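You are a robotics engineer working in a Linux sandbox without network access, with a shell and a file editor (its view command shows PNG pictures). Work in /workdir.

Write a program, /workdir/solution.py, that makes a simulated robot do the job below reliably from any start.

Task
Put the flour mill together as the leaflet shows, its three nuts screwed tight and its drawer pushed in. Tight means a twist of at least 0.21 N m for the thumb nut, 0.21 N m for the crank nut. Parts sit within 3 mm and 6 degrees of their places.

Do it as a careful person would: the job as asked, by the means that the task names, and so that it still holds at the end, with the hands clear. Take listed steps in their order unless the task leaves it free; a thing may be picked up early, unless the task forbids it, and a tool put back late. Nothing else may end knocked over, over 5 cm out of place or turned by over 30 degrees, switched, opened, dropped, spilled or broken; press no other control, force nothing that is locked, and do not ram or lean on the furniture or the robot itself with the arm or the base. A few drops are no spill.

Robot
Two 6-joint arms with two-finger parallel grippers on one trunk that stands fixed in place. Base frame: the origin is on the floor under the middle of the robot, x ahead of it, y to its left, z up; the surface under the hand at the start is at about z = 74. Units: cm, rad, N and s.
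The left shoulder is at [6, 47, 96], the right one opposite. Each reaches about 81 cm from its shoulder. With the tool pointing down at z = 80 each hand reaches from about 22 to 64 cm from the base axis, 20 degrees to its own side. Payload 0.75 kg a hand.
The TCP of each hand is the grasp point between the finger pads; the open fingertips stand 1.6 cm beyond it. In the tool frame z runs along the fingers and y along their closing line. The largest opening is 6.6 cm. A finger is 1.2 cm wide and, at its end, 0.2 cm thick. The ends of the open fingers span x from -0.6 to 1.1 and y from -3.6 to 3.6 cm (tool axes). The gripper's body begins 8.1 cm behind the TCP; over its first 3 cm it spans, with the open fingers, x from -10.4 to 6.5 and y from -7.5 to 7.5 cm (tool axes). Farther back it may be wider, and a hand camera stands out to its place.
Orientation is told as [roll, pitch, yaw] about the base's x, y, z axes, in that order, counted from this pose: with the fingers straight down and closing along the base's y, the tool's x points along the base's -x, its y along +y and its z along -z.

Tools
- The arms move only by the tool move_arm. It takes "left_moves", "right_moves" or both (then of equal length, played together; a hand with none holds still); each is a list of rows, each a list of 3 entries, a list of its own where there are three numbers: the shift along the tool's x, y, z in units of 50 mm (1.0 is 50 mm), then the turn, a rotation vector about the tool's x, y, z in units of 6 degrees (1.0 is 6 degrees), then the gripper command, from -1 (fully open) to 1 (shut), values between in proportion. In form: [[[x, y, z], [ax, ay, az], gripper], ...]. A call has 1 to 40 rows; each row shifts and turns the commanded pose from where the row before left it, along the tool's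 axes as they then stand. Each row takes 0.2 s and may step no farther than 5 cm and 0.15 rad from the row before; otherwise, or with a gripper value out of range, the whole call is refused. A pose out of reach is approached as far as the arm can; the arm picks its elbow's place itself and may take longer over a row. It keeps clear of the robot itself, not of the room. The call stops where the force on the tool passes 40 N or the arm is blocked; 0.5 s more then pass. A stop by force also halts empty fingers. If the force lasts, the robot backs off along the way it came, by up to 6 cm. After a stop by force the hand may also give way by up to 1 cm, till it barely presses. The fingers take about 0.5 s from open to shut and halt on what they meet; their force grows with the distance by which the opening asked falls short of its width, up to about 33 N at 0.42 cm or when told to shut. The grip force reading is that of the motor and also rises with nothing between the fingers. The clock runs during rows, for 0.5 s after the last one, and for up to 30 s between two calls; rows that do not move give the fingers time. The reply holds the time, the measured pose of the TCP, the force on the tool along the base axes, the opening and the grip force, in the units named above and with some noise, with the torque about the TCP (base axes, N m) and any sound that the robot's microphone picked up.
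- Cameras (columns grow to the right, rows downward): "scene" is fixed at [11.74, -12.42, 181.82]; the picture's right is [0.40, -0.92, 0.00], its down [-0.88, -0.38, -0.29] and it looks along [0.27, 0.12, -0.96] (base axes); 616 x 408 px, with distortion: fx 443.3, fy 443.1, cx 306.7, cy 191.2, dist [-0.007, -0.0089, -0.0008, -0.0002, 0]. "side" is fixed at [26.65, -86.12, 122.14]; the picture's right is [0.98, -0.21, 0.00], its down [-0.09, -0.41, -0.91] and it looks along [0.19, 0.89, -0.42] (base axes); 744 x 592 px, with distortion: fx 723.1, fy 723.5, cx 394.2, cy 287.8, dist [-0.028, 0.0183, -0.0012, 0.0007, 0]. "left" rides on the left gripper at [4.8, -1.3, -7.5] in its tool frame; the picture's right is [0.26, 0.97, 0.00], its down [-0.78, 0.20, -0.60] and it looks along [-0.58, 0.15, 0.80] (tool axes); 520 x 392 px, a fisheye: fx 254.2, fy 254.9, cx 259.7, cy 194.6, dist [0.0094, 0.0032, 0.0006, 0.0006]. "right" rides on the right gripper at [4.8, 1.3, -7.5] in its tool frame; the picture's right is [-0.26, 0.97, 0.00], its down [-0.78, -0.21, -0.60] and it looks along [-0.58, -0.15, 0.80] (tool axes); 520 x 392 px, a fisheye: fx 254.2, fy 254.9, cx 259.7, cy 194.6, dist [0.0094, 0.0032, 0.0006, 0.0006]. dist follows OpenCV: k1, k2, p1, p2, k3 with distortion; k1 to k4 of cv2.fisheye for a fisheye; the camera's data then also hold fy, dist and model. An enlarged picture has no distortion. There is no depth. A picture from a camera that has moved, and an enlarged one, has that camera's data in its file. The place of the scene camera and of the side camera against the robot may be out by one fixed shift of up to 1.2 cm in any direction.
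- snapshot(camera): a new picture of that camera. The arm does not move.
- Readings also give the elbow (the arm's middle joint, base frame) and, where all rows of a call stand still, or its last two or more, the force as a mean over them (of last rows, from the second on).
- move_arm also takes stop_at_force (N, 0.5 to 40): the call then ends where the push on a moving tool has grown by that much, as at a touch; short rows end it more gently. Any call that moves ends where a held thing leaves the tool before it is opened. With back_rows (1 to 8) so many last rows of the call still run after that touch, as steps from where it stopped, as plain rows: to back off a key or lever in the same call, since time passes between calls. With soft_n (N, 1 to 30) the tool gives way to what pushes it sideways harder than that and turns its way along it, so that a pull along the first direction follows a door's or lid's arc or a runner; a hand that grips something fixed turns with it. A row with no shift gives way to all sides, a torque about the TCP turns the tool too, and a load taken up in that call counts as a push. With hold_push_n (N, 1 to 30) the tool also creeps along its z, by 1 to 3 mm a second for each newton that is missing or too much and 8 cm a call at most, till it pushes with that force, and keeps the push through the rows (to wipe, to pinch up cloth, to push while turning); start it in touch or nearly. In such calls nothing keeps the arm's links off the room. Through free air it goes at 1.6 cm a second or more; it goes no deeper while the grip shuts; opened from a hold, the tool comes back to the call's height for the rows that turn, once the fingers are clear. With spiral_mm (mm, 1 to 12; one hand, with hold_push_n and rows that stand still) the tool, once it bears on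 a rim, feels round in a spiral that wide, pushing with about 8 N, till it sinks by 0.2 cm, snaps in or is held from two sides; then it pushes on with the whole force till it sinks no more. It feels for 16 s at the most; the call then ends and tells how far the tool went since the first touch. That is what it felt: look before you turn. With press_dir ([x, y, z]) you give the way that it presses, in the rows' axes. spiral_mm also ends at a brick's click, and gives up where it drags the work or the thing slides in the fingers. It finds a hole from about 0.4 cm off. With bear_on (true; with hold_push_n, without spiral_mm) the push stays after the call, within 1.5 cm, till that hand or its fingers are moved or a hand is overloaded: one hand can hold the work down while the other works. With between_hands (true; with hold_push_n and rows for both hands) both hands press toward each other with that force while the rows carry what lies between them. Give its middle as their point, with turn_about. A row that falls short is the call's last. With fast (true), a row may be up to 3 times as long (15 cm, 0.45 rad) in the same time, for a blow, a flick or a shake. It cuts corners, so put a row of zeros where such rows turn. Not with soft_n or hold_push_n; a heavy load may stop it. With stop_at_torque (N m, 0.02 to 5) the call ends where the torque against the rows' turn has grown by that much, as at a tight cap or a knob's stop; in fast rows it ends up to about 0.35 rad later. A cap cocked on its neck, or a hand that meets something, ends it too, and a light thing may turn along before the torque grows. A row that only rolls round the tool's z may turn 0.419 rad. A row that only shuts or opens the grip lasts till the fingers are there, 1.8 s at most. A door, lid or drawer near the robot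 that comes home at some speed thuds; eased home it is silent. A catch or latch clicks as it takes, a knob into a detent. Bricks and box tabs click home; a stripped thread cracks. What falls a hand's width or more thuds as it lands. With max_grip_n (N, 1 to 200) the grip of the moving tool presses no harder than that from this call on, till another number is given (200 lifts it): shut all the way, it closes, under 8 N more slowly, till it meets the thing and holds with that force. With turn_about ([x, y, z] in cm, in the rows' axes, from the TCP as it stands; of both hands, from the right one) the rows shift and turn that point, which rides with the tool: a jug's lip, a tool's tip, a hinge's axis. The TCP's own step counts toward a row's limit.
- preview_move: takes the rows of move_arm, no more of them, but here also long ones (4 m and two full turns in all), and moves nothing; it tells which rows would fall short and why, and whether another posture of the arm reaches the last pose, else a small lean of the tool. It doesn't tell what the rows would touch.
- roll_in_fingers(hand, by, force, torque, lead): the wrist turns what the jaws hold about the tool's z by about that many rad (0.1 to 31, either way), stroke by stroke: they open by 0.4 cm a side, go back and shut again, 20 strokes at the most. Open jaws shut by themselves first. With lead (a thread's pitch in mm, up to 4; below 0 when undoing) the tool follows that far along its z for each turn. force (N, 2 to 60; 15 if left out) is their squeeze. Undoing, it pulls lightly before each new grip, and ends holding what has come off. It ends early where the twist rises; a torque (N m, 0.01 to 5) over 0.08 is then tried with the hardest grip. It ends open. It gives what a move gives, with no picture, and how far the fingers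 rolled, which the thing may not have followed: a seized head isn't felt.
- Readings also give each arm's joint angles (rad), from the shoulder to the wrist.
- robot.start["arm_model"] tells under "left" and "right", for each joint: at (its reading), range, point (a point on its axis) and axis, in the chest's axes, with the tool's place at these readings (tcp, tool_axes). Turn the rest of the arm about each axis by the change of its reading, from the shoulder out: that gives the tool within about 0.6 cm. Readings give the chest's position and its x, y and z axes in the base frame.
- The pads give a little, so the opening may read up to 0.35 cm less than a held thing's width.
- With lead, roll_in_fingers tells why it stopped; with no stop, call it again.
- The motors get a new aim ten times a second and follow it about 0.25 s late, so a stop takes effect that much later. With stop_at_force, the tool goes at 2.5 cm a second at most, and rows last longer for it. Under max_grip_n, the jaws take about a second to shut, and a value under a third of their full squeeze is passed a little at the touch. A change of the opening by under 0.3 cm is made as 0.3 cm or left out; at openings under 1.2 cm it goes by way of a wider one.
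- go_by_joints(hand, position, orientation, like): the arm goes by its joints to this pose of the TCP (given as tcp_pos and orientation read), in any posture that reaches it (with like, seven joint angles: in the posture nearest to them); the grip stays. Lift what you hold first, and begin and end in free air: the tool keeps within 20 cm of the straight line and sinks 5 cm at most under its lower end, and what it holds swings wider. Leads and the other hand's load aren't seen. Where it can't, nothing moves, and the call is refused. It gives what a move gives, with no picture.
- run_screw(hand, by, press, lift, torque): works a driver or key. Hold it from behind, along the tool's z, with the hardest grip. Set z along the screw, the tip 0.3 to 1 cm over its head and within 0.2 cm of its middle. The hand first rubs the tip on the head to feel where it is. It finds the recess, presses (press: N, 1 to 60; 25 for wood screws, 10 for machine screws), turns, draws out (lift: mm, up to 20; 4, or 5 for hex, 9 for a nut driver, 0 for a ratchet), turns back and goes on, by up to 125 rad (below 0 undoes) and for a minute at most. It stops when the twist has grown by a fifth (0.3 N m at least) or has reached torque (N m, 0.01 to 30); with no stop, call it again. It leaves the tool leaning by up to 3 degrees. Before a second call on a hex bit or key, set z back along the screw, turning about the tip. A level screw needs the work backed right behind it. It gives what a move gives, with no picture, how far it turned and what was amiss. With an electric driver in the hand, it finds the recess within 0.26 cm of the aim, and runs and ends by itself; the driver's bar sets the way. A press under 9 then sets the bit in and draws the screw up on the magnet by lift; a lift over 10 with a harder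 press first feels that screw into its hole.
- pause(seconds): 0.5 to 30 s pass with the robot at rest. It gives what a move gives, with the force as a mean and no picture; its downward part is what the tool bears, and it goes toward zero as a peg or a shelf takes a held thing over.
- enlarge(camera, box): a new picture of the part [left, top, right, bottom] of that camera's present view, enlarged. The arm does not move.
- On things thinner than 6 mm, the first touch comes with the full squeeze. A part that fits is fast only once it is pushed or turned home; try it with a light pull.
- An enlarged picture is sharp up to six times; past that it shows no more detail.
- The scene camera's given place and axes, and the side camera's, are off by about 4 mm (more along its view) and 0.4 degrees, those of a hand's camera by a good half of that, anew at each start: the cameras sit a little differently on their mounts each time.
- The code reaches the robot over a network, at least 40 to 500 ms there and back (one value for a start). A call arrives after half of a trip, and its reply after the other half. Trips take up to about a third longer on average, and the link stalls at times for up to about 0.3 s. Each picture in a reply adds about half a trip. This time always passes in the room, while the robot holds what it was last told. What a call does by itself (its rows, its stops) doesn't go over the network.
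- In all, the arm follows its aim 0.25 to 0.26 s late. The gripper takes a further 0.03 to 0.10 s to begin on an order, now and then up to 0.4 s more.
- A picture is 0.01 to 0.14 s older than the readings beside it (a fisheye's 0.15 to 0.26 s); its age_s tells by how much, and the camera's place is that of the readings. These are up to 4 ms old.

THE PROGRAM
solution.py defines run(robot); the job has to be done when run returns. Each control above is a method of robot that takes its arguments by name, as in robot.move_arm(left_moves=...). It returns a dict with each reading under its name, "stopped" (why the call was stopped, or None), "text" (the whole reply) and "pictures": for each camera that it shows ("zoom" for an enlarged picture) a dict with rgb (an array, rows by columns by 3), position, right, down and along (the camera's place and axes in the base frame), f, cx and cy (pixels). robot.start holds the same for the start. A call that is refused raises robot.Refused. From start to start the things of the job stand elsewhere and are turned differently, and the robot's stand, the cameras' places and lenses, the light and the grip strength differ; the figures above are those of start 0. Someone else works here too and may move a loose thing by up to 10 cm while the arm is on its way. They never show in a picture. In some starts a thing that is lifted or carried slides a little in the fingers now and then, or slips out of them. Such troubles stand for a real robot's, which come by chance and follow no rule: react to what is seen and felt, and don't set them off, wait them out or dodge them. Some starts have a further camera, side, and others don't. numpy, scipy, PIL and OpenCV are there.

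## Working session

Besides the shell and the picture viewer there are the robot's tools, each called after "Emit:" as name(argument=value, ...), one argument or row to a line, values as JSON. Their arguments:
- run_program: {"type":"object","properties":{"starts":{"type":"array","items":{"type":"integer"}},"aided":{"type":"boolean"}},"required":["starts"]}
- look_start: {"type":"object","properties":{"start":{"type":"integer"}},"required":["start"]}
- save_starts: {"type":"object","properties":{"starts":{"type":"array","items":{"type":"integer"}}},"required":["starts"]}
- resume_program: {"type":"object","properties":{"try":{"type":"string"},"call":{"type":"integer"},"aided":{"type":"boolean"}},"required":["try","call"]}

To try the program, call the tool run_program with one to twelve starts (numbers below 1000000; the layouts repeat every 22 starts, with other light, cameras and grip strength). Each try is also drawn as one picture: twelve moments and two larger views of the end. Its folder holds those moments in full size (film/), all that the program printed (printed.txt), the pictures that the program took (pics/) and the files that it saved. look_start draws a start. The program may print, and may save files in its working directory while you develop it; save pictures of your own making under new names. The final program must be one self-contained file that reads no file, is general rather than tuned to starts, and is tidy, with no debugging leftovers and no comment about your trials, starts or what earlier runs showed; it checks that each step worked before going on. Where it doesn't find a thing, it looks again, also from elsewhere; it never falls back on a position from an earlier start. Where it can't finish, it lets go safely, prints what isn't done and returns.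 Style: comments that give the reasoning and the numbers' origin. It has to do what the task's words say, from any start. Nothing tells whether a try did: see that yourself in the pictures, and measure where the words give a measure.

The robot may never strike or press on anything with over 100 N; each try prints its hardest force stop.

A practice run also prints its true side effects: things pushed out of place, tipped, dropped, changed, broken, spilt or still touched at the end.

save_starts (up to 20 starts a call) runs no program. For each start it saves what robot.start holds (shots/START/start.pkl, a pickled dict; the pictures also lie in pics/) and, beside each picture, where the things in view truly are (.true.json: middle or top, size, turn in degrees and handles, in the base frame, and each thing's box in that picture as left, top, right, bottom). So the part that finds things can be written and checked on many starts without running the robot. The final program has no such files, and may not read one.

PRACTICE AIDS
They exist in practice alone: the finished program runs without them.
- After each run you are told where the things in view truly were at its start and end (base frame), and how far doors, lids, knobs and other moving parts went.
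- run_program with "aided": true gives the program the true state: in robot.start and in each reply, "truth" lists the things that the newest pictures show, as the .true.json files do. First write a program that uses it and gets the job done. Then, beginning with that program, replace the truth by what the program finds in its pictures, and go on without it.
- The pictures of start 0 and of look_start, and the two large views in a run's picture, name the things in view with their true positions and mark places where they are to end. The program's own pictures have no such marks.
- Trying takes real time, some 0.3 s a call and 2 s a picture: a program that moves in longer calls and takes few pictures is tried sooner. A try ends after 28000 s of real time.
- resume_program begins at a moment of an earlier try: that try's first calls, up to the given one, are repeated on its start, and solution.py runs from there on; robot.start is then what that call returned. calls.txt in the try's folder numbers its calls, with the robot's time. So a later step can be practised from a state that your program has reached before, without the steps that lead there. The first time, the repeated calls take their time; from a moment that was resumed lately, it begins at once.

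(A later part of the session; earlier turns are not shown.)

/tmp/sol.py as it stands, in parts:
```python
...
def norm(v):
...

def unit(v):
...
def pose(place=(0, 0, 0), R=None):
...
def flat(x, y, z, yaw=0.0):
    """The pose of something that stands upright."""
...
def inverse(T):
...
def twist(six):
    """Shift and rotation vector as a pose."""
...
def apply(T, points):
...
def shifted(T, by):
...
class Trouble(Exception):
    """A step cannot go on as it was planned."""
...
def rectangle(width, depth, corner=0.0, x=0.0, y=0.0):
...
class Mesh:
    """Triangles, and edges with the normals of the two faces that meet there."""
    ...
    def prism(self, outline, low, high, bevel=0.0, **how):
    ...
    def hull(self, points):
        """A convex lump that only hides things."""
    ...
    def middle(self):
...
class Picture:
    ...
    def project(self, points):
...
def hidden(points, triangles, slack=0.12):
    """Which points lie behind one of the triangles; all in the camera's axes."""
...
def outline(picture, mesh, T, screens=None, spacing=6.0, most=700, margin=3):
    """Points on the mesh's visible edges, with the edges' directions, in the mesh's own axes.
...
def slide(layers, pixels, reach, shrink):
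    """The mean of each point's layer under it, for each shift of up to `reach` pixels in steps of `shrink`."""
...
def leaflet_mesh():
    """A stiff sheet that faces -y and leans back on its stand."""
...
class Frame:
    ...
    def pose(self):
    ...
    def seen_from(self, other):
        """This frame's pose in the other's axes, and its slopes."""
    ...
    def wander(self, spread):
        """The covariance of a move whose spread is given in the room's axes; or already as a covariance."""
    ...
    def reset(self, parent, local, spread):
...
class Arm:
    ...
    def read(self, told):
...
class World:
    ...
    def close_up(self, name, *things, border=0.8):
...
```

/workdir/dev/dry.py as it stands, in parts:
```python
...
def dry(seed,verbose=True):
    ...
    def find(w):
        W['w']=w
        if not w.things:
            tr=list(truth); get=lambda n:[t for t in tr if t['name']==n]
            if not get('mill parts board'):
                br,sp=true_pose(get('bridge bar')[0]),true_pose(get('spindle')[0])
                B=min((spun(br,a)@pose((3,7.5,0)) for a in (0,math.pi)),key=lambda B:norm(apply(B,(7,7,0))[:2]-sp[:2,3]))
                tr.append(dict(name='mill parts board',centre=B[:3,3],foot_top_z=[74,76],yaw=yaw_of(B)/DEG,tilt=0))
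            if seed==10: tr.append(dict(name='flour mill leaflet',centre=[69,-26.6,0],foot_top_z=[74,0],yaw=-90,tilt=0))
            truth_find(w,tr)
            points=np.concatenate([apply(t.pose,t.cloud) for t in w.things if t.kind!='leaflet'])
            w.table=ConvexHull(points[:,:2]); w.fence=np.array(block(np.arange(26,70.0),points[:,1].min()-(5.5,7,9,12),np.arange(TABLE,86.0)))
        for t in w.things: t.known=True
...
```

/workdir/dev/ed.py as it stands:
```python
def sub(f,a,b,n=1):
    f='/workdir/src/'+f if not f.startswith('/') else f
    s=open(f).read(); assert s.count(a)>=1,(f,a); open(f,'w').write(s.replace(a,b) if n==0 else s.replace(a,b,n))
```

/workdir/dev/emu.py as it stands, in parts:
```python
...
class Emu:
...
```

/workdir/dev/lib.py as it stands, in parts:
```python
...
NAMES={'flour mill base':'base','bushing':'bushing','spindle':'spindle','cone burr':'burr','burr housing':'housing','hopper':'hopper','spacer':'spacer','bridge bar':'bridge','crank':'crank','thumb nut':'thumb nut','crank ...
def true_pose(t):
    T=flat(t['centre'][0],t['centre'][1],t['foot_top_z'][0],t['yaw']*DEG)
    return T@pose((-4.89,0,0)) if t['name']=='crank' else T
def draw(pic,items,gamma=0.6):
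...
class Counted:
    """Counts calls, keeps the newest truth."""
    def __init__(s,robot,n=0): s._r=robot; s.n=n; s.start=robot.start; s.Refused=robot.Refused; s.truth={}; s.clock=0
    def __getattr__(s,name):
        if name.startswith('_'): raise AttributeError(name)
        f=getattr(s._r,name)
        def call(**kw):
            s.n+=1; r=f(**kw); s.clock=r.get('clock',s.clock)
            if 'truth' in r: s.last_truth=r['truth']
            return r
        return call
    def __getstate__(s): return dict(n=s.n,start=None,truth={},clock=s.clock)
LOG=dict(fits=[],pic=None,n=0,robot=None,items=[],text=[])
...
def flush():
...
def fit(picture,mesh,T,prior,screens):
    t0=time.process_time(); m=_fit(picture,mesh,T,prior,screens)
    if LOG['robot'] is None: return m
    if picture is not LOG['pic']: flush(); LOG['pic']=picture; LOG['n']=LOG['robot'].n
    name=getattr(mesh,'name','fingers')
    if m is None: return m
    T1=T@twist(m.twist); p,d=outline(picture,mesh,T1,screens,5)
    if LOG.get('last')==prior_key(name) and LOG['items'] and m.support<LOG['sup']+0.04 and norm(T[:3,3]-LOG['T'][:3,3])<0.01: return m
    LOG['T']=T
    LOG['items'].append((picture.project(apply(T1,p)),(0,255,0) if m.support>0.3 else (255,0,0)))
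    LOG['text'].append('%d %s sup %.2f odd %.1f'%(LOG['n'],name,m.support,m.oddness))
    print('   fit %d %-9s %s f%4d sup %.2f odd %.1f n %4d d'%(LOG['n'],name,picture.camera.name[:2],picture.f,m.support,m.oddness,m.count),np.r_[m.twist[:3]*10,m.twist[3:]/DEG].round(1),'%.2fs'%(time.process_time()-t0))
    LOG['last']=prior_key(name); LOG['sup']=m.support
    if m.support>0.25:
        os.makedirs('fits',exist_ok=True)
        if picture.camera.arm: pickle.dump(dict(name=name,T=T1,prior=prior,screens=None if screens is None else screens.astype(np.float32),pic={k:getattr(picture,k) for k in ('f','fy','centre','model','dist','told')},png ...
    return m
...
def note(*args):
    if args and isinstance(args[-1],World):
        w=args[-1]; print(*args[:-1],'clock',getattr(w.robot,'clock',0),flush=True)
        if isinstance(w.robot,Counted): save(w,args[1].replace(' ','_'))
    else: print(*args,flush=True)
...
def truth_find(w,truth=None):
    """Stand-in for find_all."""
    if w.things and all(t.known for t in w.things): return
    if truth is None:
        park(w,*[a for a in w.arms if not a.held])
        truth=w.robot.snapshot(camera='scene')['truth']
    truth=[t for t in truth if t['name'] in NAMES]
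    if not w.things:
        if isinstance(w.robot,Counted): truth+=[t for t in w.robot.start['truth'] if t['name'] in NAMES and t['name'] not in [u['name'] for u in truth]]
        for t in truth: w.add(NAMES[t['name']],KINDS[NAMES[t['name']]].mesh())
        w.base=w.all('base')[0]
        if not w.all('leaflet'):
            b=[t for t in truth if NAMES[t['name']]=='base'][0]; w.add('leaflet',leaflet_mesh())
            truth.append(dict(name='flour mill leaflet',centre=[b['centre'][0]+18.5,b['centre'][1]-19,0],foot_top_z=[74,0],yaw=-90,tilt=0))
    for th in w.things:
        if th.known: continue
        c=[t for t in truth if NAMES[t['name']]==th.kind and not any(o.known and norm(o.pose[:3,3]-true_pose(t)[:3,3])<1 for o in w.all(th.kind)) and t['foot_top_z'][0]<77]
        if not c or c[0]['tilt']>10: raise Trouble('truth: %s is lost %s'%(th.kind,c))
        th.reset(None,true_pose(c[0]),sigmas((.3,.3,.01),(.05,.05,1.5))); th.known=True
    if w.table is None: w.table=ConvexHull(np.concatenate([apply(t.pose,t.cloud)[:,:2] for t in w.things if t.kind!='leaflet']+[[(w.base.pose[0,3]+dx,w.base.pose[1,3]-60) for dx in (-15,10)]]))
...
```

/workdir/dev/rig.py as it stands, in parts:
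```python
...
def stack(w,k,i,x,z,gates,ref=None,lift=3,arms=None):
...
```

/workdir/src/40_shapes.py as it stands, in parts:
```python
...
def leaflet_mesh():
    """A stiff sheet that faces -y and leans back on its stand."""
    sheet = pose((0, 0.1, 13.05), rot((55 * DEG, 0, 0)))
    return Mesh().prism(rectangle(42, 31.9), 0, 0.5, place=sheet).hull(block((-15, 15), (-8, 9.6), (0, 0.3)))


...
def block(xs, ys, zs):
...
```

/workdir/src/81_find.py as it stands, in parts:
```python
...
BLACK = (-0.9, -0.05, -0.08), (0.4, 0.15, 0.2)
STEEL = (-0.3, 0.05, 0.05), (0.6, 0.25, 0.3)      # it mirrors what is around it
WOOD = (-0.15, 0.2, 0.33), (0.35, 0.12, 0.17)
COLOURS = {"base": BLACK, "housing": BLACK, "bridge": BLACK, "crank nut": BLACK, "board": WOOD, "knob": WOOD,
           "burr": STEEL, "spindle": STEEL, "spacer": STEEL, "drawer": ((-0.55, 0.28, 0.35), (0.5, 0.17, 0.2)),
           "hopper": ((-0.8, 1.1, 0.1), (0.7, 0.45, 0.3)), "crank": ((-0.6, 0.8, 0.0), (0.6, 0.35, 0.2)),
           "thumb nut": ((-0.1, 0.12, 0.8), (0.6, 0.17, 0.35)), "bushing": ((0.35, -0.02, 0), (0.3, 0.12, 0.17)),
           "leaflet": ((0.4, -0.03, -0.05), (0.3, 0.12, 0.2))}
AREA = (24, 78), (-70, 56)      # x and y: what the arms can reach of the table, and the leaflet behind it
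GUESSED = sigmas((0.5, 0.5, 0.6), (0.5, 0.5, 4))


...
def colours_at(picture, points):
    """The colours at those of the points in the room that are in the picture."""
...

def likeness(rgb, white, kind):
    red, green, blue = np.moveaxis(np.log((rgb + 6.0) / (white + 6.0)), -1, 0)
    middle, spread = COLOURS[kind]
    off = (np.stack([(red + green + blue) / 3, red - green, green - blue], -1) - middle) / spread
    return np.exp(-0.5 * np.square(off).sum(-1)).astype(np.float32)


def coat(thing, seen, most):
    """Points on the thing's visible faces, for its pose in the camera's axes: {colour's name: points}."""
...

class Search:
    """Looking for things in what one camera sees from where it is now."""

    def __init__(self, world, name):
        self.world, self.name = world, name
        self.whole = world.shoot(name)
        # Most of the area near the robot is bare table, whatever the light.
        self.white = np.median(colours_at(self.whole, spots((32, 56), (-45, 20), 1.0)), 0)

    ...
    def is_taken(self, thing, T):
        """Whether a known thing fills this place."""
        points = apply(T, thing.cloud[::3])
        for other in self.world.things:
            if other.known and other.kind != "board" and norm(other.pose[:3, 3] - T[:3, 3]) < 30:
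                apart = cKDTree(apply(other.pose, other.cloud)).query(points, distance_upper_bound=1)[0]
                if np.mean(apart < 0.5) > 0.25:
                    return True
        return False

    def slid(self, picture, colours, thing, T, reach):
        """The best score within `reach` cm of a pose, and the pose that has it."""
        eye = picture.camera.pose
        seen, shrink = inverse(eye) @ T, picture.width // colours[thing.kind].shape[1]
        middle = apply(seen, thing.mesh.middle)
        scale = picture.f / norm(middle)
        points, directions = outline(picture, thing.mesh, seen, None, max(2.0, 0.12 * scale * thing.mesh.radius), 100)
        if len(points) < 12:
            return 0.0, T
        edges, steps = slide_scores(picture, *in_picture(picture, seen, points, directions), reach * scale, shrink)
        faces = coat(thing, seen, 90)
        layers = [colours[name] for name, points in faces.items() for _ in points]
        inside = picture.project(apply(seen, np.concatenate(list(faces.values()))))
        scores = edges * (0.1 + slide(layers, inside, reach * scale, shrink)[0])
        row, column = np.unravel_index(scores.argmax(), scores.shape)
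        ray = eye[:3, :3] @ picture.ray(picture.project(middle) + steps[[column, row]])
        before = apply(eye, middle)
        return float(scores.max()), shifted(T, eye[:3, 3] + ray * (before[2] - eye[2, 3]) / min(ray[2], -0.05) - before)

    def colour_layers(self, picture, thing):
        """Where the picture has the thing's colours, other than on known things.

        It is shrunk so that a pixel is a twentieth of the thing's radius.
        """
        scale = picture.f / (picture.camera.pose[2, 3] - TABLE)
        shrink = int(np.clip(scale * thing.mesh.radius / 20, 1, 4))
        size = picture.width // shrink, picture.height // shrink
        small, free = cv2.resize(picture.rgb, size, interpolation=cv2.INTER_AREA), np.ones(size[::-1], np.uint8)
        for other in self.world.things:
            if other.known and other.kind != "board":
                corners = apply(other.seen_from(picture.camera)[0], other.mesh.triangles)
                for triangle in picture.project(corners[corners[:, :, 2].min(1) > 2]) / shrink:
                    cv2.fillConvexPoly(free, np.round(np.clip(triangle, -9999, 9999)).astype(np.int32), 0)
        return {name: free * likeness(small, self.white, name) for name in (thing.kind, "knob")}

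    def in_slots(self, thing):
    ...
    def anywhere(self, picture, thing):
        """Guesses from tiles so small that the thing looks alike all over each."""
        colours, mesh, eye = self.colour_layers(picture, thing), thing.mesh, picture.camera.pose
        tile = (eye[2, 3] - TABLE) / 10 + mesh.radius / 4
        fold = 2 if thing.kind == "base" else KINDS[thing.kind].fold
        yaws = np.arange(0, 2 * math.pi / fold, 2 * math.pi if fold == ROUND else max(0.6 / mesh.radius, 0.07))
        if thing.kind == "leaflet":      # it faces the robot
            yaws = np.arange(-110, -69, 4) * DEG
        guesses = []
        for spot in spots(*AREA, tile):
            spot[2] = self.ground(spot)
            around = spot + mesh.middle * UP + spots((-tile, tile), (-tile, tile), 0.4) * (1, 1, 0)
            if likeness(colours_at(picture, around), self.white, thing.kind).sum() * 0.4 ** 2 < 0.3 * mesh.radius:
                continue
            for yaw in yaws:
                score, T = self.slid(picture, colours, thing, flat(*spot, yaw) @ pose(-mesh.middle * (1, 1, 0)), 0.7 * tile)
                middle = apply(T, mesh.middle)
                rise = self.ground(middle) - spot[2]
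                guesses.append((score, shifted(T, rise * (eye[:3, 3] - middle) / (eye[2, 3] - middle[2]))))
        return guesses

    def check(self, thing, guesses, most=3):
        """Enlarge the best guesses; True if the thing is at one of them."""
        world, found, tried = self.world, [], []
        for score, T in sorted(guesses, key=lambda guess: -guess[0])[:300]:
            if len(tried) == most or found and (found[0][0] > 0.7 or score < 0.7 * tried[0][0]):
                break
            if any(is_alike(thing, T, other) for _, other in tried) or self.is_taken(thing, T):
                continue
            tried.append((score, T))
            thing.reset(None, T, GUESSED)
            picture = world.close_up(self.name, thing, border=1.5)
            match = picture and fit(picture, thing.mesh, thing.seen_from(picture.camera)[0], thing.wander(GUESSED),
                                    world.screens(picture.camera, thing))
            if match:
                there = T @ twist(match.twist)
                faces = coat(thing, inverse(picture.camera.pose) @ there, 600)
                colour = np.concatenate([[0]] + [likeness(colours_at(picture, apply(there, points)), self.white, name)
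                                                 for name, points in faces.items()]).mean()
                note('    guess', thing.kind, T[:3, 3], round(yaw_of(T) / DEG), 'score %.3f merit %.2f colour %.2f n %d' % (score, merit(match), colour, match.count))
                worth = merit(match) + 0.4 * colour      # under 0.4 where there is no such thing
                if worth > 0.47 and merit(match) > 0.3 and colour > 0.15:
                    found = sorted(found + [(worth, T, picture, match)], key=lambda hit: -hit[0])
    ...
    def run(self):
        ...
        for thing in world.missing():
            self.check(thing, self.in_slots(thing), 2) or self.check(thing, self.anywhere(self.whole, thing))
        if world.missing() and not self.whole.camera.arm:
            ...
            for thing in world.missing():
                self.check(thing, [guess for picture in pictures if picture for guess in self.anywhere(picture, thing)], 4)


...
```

```bash
cd /workdir; export OMP_NUM_THREADS=1; python3 - <<'EOF'
import sys; sys.path.insert(0,'dev')
from ed import sub
sub('40_shapes.py','''    """A stiff sheet that faces -y and leans back on its stand."""
    sheet = pose((0, 0.1, 13.05), rot((55 * DEG, 0, 0)))
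    return Mesh().prism(rectangle(42, 31.9), 0, 0.5, place=sheet).hull(block((-15, 15), (-8, 9.6), (0, 0.3)))
''','''    """An A3 sheet that faces -y and leans back on its stand."""
    return Mesh().prism(rectangle(42, 29.7), 0, 0.1, place=pose((0, 0, 13.65), rot((60 * DEG, 0, 0))))
''')
f='81_find.py'
sub(f,'''        """Whether a known thing fills this place."""
''','''        """Whether a known thing fills this place."""
''')
sub(f,'''                guesses.append((score, shifted(T, rise * (eye[:3, 3] - middle) / (eye[2, 3] - middle[2]))))
        return guesses
''','''                guesses.append((score, shifted(T, rise * (eye[:3, 3] - middle) / (eye[2, 3] - middle[2]))))
        return [guess for guess in guesses if self.may_be_at(thing, guess[1][:3, 3])]

    def may_be_at(self, thing, place):
        """The leaflet stands behind the base, and a board to the right of the base belongs to another kit."""
        base = self.world.base
        ahead, to_left, _ = place - base.pose[:3, 3]
        return {"leaflet": base.known and ahead > 8, "board": base.known and to_left > 0}.get(thing.kind, True)
''')
sub('/workdir/dev/lib.py',"b['centre'][0]+18.5","b['centre'][0]+17")
sub('/workdir/dev/dry.py',"centre=[69,-26.6,0]","centre=[65.8,-25.8,0]")
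sub('/workdir/dev/lib.py',"    return T@pose((-4.89,0,0)) if t['name']=='crank' else T","    if 'leaflet' in t['name'] and 'size' in t: T=T@pose((0,-1.4,0))\n    return T@pose((-4.89,0,0)) if t['name']=='crank' else T")
EOF
(for i in 1 3 0 ; do python3 dev/testfind.py $i > logs/tf_$i.txt 2>&1; done) > /dev/null 2>&1 &
(for i in 7 9 6; do python3 dev/testfind.py $i > logs/tf_$i.txt 2>&1; done) > /dev/null 2>&1 &
sleep 200; for i in 0 1 3 6 7 9; do grep -v 'guess [^lb]' logs/tf_$i.txt | grep -v 'guess b[aru]'; done
```

```text
===== 0
    guess board [45.96 29.51 74.  ] 176 score 0.274 merit 0.43 colour 0.61 n 529
    guess board [45.71 31.51 74.  ] 88 score 0.270 merit 0.71 colour 0.70 n 535
    guess leaflet [ 62.89 -20.56  74.  ] -86 score 0.236 merit 0.82 colour 0.69 n 850
===== 1
    guess board [40.15 37.09 74.  ] 176 score 0.291 merit 0.48 colour 0.50 n 606
    guess board [64.79 36.09 74.  ] 92 score 0.287 merit 0.41 colour 0.04 n 510
    guess board [42.8  31.85 74.  ] 80 score 0.279 merit 0.73 colour 0.73 n 618
    guess leaflet [ 63.5  -16.97  74.  ] -90 score 0.141 merit 0.33 colour 0.45 n 919
    guess leaflet [61.17 17.56 74.  ] -94 score 0.138 merit 0.55 colour 0.45 n 776
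   leaflet [58.08 16.85 74.  ] -92.31286729322552
  common [-0.16 -0.03  0.  ] time 47 pictures 21
===== 3
    guess board [60.92 40.37 74.  ] 92 score 0.265 merit 0.37 colour 0.26 n 701
    guess board [58.51 40.94 74.  ] 92 score 0.240 merit 0.26 colour 0.36 n 700
    guess board [44.45 42.44 74.  ] 176 score 0.239 merit 0.44 colour 0.64 n 589
    guess leaflet [61.33 -1.74 74.  ] -90 score 0.176 merit 0.79 colour 0.54 n 447
TROUBLE travel
   leaflet [61.81 -2.35 74.  ] -88.76723364543254
  MISSING spacer
  common [-0.55 -0.6  -0.  ] time 102 pictures 63
  OFF board [ 1.33  1.67 -0.  ] -90
  OFF bridge [ 0.21  0.25 -0.66] 0
  OFF spindle [-1.06 -0.42  1.6 ] -15
  OFF spacer [  2.93 -24.67  -2.  ] 0
===== 6
    guess board [40.97 27.09 74.  ] 88 score 0.219 merit 0.33 colour 0.21 n 593
    guess board [40.75 20.48 74.  ] 96 score 0.204 merit 0.77 colour 0.26 n 563
    guess leaflet [ 63.36 -27.37  74.  ] -90 score 0.303 merit 0.83 colour 0.55 n 671
   board [39.81 21.17 74.  ] 95.61909188000418
  common [-0.14  0.48 -0.  ] time 48 pictures 19
  OFF leaflet [-0.62 -0.09  0.01] 0
===== 7
    guess board [46.08 34.6  74.  ] 100 score 0.282 merit 0.64 colour 0.74 n 656
    guess leaflet [ 63.98 -11.01  74.  ] -90 score 0.269 merit 0.81 colour 0.68 n 977
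TROUBLE travel
   leaflet [ 63.87 -11.23  74.01] -89.76270078412149
  MISSING crank
  common [ 0.78  0.81 -0.  ] time 73 pictures 37
===== 9
    guess board [39.47 24.61 74.  ] 92 score 0.315 merit 0.78 colour 0.55 n 556
    guess leaflet [ 63.07 -28.42  74.  ] -90 score 0.328 merit 0.79 colour 0.64 n 975
   leaflet [ 63.1  -27.71  74.01] -90.3555668899972
  common [ 0.45 -0.51 -0.  ] time 46 pictures 18
  OFF drawer [ 2.55 -0.46 -0.  ] 180
```

```bash
cd /workdir; grep 'guess crank \[' logs/tf_7.txt; grep 'guess drawer' logs/tf_9.txt; grep -h 'guess crank \[' logs/tf_{0,1,3,6,9}.txt
```

```text
    guess crank [40.34 22.34 76.  ] 5 score 0.149 merit 0.33 colour 0.33 n 455
    guess crank [43.91 22.44 76.  ] 10 score 0.147 merit 0.31 colour 0.31 n 475
    guess crank [39.05 39.2  76.  ] -75 score 0.145 merit 0.22 colour 0.29 n 376
    guess crank [39.44 38.75 76.  ] -80 score 0.295 merit 0.18 colour 0.34 n 367
    guess crank [39.58 35.89 76.  ] -75 score 0.228 merit 0.15 colour 0.37 n 332
    guess crank [41.52 26.61 76.  ] 98 score 0.202 merit 0.17 colour 0.30 n 395
    guess crank [44.96 30.35 76.  ] 67 score 0.201 merit 0.17 colour 0.37 n 434
    guess drawer [ 40.68 -50.32  74.  ] 83 score 0.195 merit 0.56 colour 0.45 n 963
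    guess crank [ 49.73 -29.01  74.  ] 88 score 0.261 merit 0.56 colour 0.63 n 515
    guess crank [ 42.72 -27.47  74.  ] 73 score 0.234 merit 0.53 colour 0.64 n 376
    guess crank [ 50.43 -31.57  74.  ] 114 score 0.255 merit 0.61 colour 0.66 n 476
    guess crank [ 43.25 -44.06  74.  ] 41 score 0.172 merit 0.66 colour 0.48 n 494
    guess crank [ 37.81 -33.93  74.  ] 129 score 0.163 merit 0.60 colour 0.58 n 497
```

```bash
cd /workdir; export OMP_NUM_THREADS=1; python3 - <<'EOF'
import sys; sys.path.insert(0,'dev')
from ed import sub
f='81_find.py'
s=open('src/'+f).read()
a=s.index('WOOD = '); b=s.index('AREA = ')
s=s[:a]+'''WOOD = (-0.15, 0.2, 0.33), (0.35, 0.12, 0.17)
BRASS = (-0.1, 0.12, 0.8), (0.6, 0.17, 0.35)
# A second colour is that of a knob.
COLOURS = {"base": [BLACK], "housing": [BLACK], "bridge": [BLACK], "crank nut": [BLACK], "board": [WOOD],
           "burr": [STEEL], "spindle": [STEEL], "spacer": [STEEL], "thumb nut": [BRASS],
           "drawer": [((-0.55, 0.28, 0.35), (0.5, 0.17, 0.2)), BRASS], "crank": [((-0.6, 0.8, 0), (0.6, 0.35, 0.2)), WOOD],
           "hopper": [((-0.8, 1.1, 0.1), (0.7, 0.45, 0.3))], "bushing": [((0.35, -0.02, 0), (0.3, 0.12, 0.17))],
           "leaflet": [((0.4, -0.03, -0.05), (0.3, 0.12, 0.2))]}
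'''+s[b:]
a=s.index('def likeness'); b=s.index('class Search')
s=s[:a]+'''def likeness(rgb, white, colour):
    red, green, blue = np.moveaxis(np.log((rgb + 6.0) / (white + 6.0)), -1, 0)
    off = (np.stack([(red + green + blue) / 3, red - green, green - blue], -1) - colour[0]) / colour[1]
    return np.exp(-0.5 * np.square(off).sum(-1)).astype(np.float32)


def coats(thing, seen, most):
    """For each of its colours, points on the thing's visible faces; `seen` is its pose in the camera's axes."""
    cloud = thing.cloud
    on_knob = {"crank": cloud[:, 2] > 2.2, "drawer": cloud[:, 1] < -4.8}.get(thing.kind, np.zeros(len(cloud), bool))
    groups = [points[::len(points) // most + 1] for points in (cloud[~on_knob], cloud[on_knob]) if len(points)]
    triangles = apply(seen, thing.mesh.triangles)
    return [points[~hidden(apply(seen, points), triangles, 0.25)] for points in groups]


def blend(body, knob=None):
    """A thing is only as likely as both of its colours are."""
    return body if knob is None else body ** 0.7 * (knob + 0.02) ** 0.3


def ring_around(pixels, pad, count=30):
    corners = pixels[ConvexHull(pixels, qhull_options="QJ").vertices]
    sides = np.roll(corners, -1, 0) - corners
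    length = np.linalg.norm(sides, axis=1)
    marks = (np.arange(count) + 0.5) * length.sum() / count
    k = np.searchsorted(np.cumsum(length), marks)
    along = unit(sides[k])
    return corners[k] + (marks - (np.cumsum(length) - length)[k])[:, None] * along + pad * along[:, ::-1] * (1, -1)


'''+s[b:]
open('src/'+f,'w').write(s)
sub(f,"colours[thing.kind].shape[1]","colours[0].shape[1]")
sub(f,'''        faces = coat(thing, seen, 90)
        layers = [colours[name] for name, points in faces.items() for _ in points]
        inside = picture.project(apply(seen, np.concatenate(list(faces.values()))))
        scores = edges * (0.1 + slide(layers, inside, reach * scale, shrink)[0])
''','''
        def share(layer, pixels):
            return slide([layer] * len(pixels), pixels, reach * scale, shrink)[0] if len(pixels) else 0.3
        inside = blend(*[share(layer, picture.project(apply(seen, points)))
                         for layer, points in zip(colours, coats(thing, seen, 70))])
        outside = share(colours[0], ring_around(picture.project(apply(seen, points)), 0.4 * scale + 2 * shrink))
        scores = (edges + 0.05) * (inside + 0.05) * (1 - 0.7 * outside)
''')
sub(f,'''        return {name: free * likeness(small, self.white, name) for name in (thing.kind, "knob")}''','''        return [free * likeness(small, self.white, colour) for colour in COLOURS[thing.kind]]''')
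sub(f,'''likeness(colours_at(picture, around), self.white, thing.kind).sum() * 0.4 ** 2 < 0.3 * mesh.radius''','''likeness(colours_at(picture, around), self.white, COLOURS[thing.kind][0]).sum() < 2 * mesh.radius''')
sub(f,'''                faces = coat(thing, inverse(picture.camera.pose) @ there, 600)
                colour = np.concatenate([[0]] + [likeness(colours_at(picture, apply(there, points)), self.white, name)
                                                 for name, points in faces.items()]).mean()
''','''                faces = zip(coats(thing, inverse(picture.camera.pose) @ there, 600), COLOURS[thing.kind])
                colour = blend(*[np.append(likeness(colours_at(picture, apply(there, points)), self.white, colour), 0.3).mean()
                                 for points, colour in faces])
''')
sub(f,"def check(self, thing, guesses, most=3)","def check(self, thing, guesses, most=5)")
sub(f,"(found[0][0] > 0.7 or score < 0.7 * tried[0][0])","(found[0][0] > 0.9 or score < 0.6 * tried[0][0])")
sub(f,"for guess in self.anywhere(picture, thing)], 4)","for guess in self.anywhere(picture, thing)])")
sub(f,"self.check(thing, self.in_slots(thing), 2)","self.check(thing, self.in_slots(thing), 1)")
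EOF
(for i in 1 3 0 2 4 5; do python3 dev/testfind.py $i > logs/tf_$i.txt 2>&1; done) > /dev/null 2>&1 &
(for i in 7 9 6 8 10; do python3 dev/testfind.py $i > logs/tf_$i.txt 2>&1; done) > /dev/null 2>&1 &
sleep 420; for i in 0 1 2 3 4 5 6 7 8 9 10; do grep -v 'guess' logs/tf_$i.txt ; done
```

```text
===== 0
   leaflet [ 63.57 -20.81  74.01] -89.49202899072912
  common [ 0.59  1.28 -0.  ] time 77 pictures 20
  OFF board [ 0.22  0.47 -0.  ] 0
===== 1
   leaflet [58.05 16.89 74.  ] -92.26090302235984
  common [-0.07 -0.12  0.  ] time 64 pictures 23
===== 2
   leaflet [ 62.62 -26.96  74.  ] -89.70333517453965
  common [-0.35 -0.21  0.  ] time 80 pictures 21
===== 3
   leaflet [62.01 -2.15 74.  ] -88.9269695614556
  common [-0.39 -0.32  0.  ] time 75 pictures 18
===== 4
   leaflet [ 67.41 -12.12  74.01] -90.40879124411981
  common [-0.19 -0.01 -0.  ] time 67 pictures 21
===== 5
===== 6
   board [39.84 21.14 74.  ] 95.60884214927361
  common [-0.12  0.45 -0.  ] time 66 pictures 28
  OFF leaflet [-0.65 -0.16  0.01] 0
===== 7
   leaflet [ 63.91 -11.25  74.01] -89.73864279978544
  common [ 0.8   0.77 -0.  ] time 59 pictures 19
  OFF crank [ 0.44 -0.22  0.  ] 1
===== 8
   leaflet [ 62.44 -15.51  74.01] -91.53112796035853
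  common [-0.04  0.87 -0.  ] time 70 pictures 20
===== 9
   leaflet [ 63.05 -27.72  74.01] -90.33971235589055
  common [ 0.37 -0.52 -0.  ] time 54 pictures 21
===== 10
   board [51.21 18.45 74.  ] 82.54679175005748
   leaflet [ 66.71 -27.5   74.01] -91.82563880788095
  common [ 0.3  -1.06 -0.  ] time 58 pictures 21
  OFF spindle [ 0.05  0.02 -0.  ] -4
```

```bash
cd /workdir; export OMP_NUM_THREADS=1; grep leaflet logs/tf_1.txt; cat logs/tf_5.txt | grep -v guess; cat > /tmp/t3.py <<'EOF'
import sys; sys.path.insert(0,'/workdir/dev')
from emu import *
ims=[]
for x,y,a in ((58.05,16.89,-92.3),(63,-17,-90)):
    r=Emu(1,side=False); w=World(r); th=w.add('leaflet',leaflet_mesh()); th.reset(None,flat(x,y,74,a*DEG),GUESSED)
    pic=w.close_up('scene',th,border=1.5); T=th.seen_from(pic.camera)[0]; m=fit(pic,th.mesh,T,th.wander(GUESSED),None); print(m.support); T=T@twist(m.twist)
    p,d=outline(pic,th.mesh,T,None,6)
    ims.append(draw(pic,[(pic.project(apply(T,p)),(0,255,0))],1.0)[...,::-1])
cv2.imwrite('pics/m.png',np.hstack(ims))
EOF
python3 /tmp/t3.py
```

```text
    guess leaflet [ 56.99 -24.9   74.  ] -78 score 0.124 merit 0.40 colour 0.60 n 951
    guess leaflet [ 63.5  -16.97  74.  ] -90 score 0.105 merit 0.33 colour 0.45 n 920
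    guess leaflet [61.17 17.56 74.  ] -94 score 0.105 merit 0.57 colour 0.45 n 763
    guess leaflet [64.19  0.77 74.  ] -94 score 0.103 merit 0.14 colour 0.43 n 944
    guess leaflet [64.32  2.27 74.  ] -94 score 0.092 merit 0.14 colour 0.43 n 939
   leaflet [58.05 16.89 74.  ] -92.26090302235984
===== 5
0.5412369623465173
0.3436443743930624
```

View /workdir/pics/m.png

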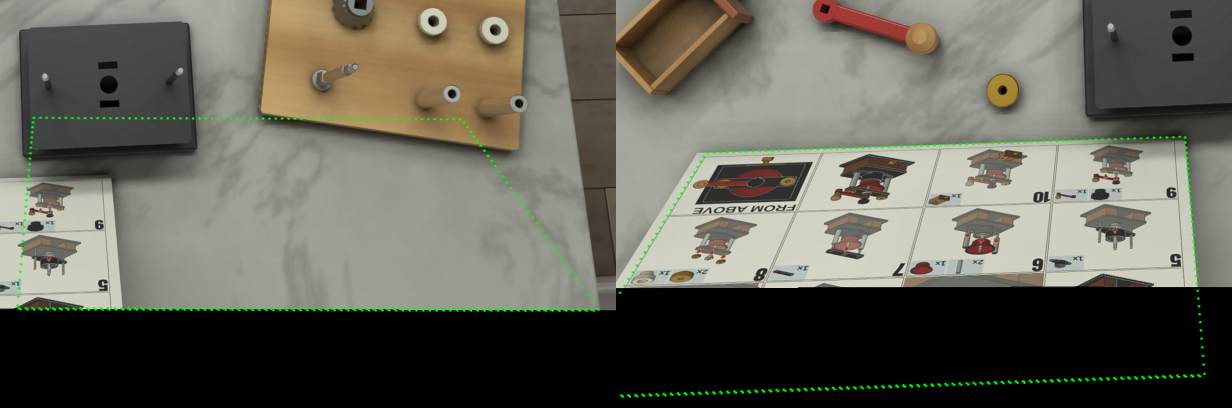

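```bash
cd /workdir; export OMP_NUM_THREADS=1; df -h /workdir | tail -1; du -sh runs; cat >> dev/lib.py <<'EOF'
def tell_truth():
    r=LOG['robot']
    if r is None or not hasattr(r,'seen'): return
    for t in r.__dict__.get('last_truth',[]):
        if t['name'] in NAMES and not any(u['name']==t['name'] and norm(np.subtract(u['centre'],t['centre']))<0.3 and abs(u['tilt']-t['tilt'])<3 for u in r.seen):
            print('      truth:',t['name'],t['centre'],'yaw',t['yaw'],'tilt',t['tilt'])
    r.seen=[u for u in r.seen if u['name'] not in [t['name'] for t in r.__dict__.get('last_truth',[])]]+r.__dict__.get('last_truth',[])
def _trouble(s,*a):
    Exception.__init__(s,*a); r=LOG['robot']
    if r is not None and 'out of the' not in a[0]: print('!!',a[0],'call',r.n,'clock',r.clock,flush=True); tell_truth()
Trouble.__init__=_trouble
def whole(robot):
    r=Counted(robot); LOG['robot']=r; r.seen=list(robot.start.get('truth',[])); t0=time.process_time()
    try: lib_run(r)
    finally: flush(); print('calls',r.n,'clock',r.clock,'cpu %.0f'%(time.process_time()-t0))
lib_run=run
EOF
python3 - <<'EOF'
import sys; sys.path.insert(0,'dev')
from ed import sub
f='/workdir/dev/lib.py'
sub(f,"        if name.startswith('_'): raise AttributeError(name)","        if name.startswith('_') or name in('seen','last_truth'): raise AttributeError(name)")
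sub(f,"start=None,truth={},clock=s.clock)","start=None,truth={},clock=s.clock,seen=s.__dict__.get('seen',[]))")
sub(f,"    if m.support>0.25:\n        os.makedirs('fits'","    if m.support>0.25 and LOG.get('keep'):\n        os.makedirs('fits'")
sub(f,"        w=args[-1]; print(*args[:-1],'clock',getattr(w.robot,'clock',0),flush=True)","        w=args[-1]; tell_truth(); print(*args[:-1],'clock',getattr(w.robot,'clock',0),'cpu %.0f'%time.process_time(),flush=True)")
EOF
cat > dev/sol_whole.py <<'EOF'
import sys; sys.path.insert(0,'/workdir/dev')
import lib
run=lib.whole
EOF
cp dev/sol_whole.py solution.py; cat logs/tf_5.txt | grep -v guess; pgrep -a python
```

```text
/dev/vda        252G  4.5G   77G   6% /
2.8G	runs
===== 5
```

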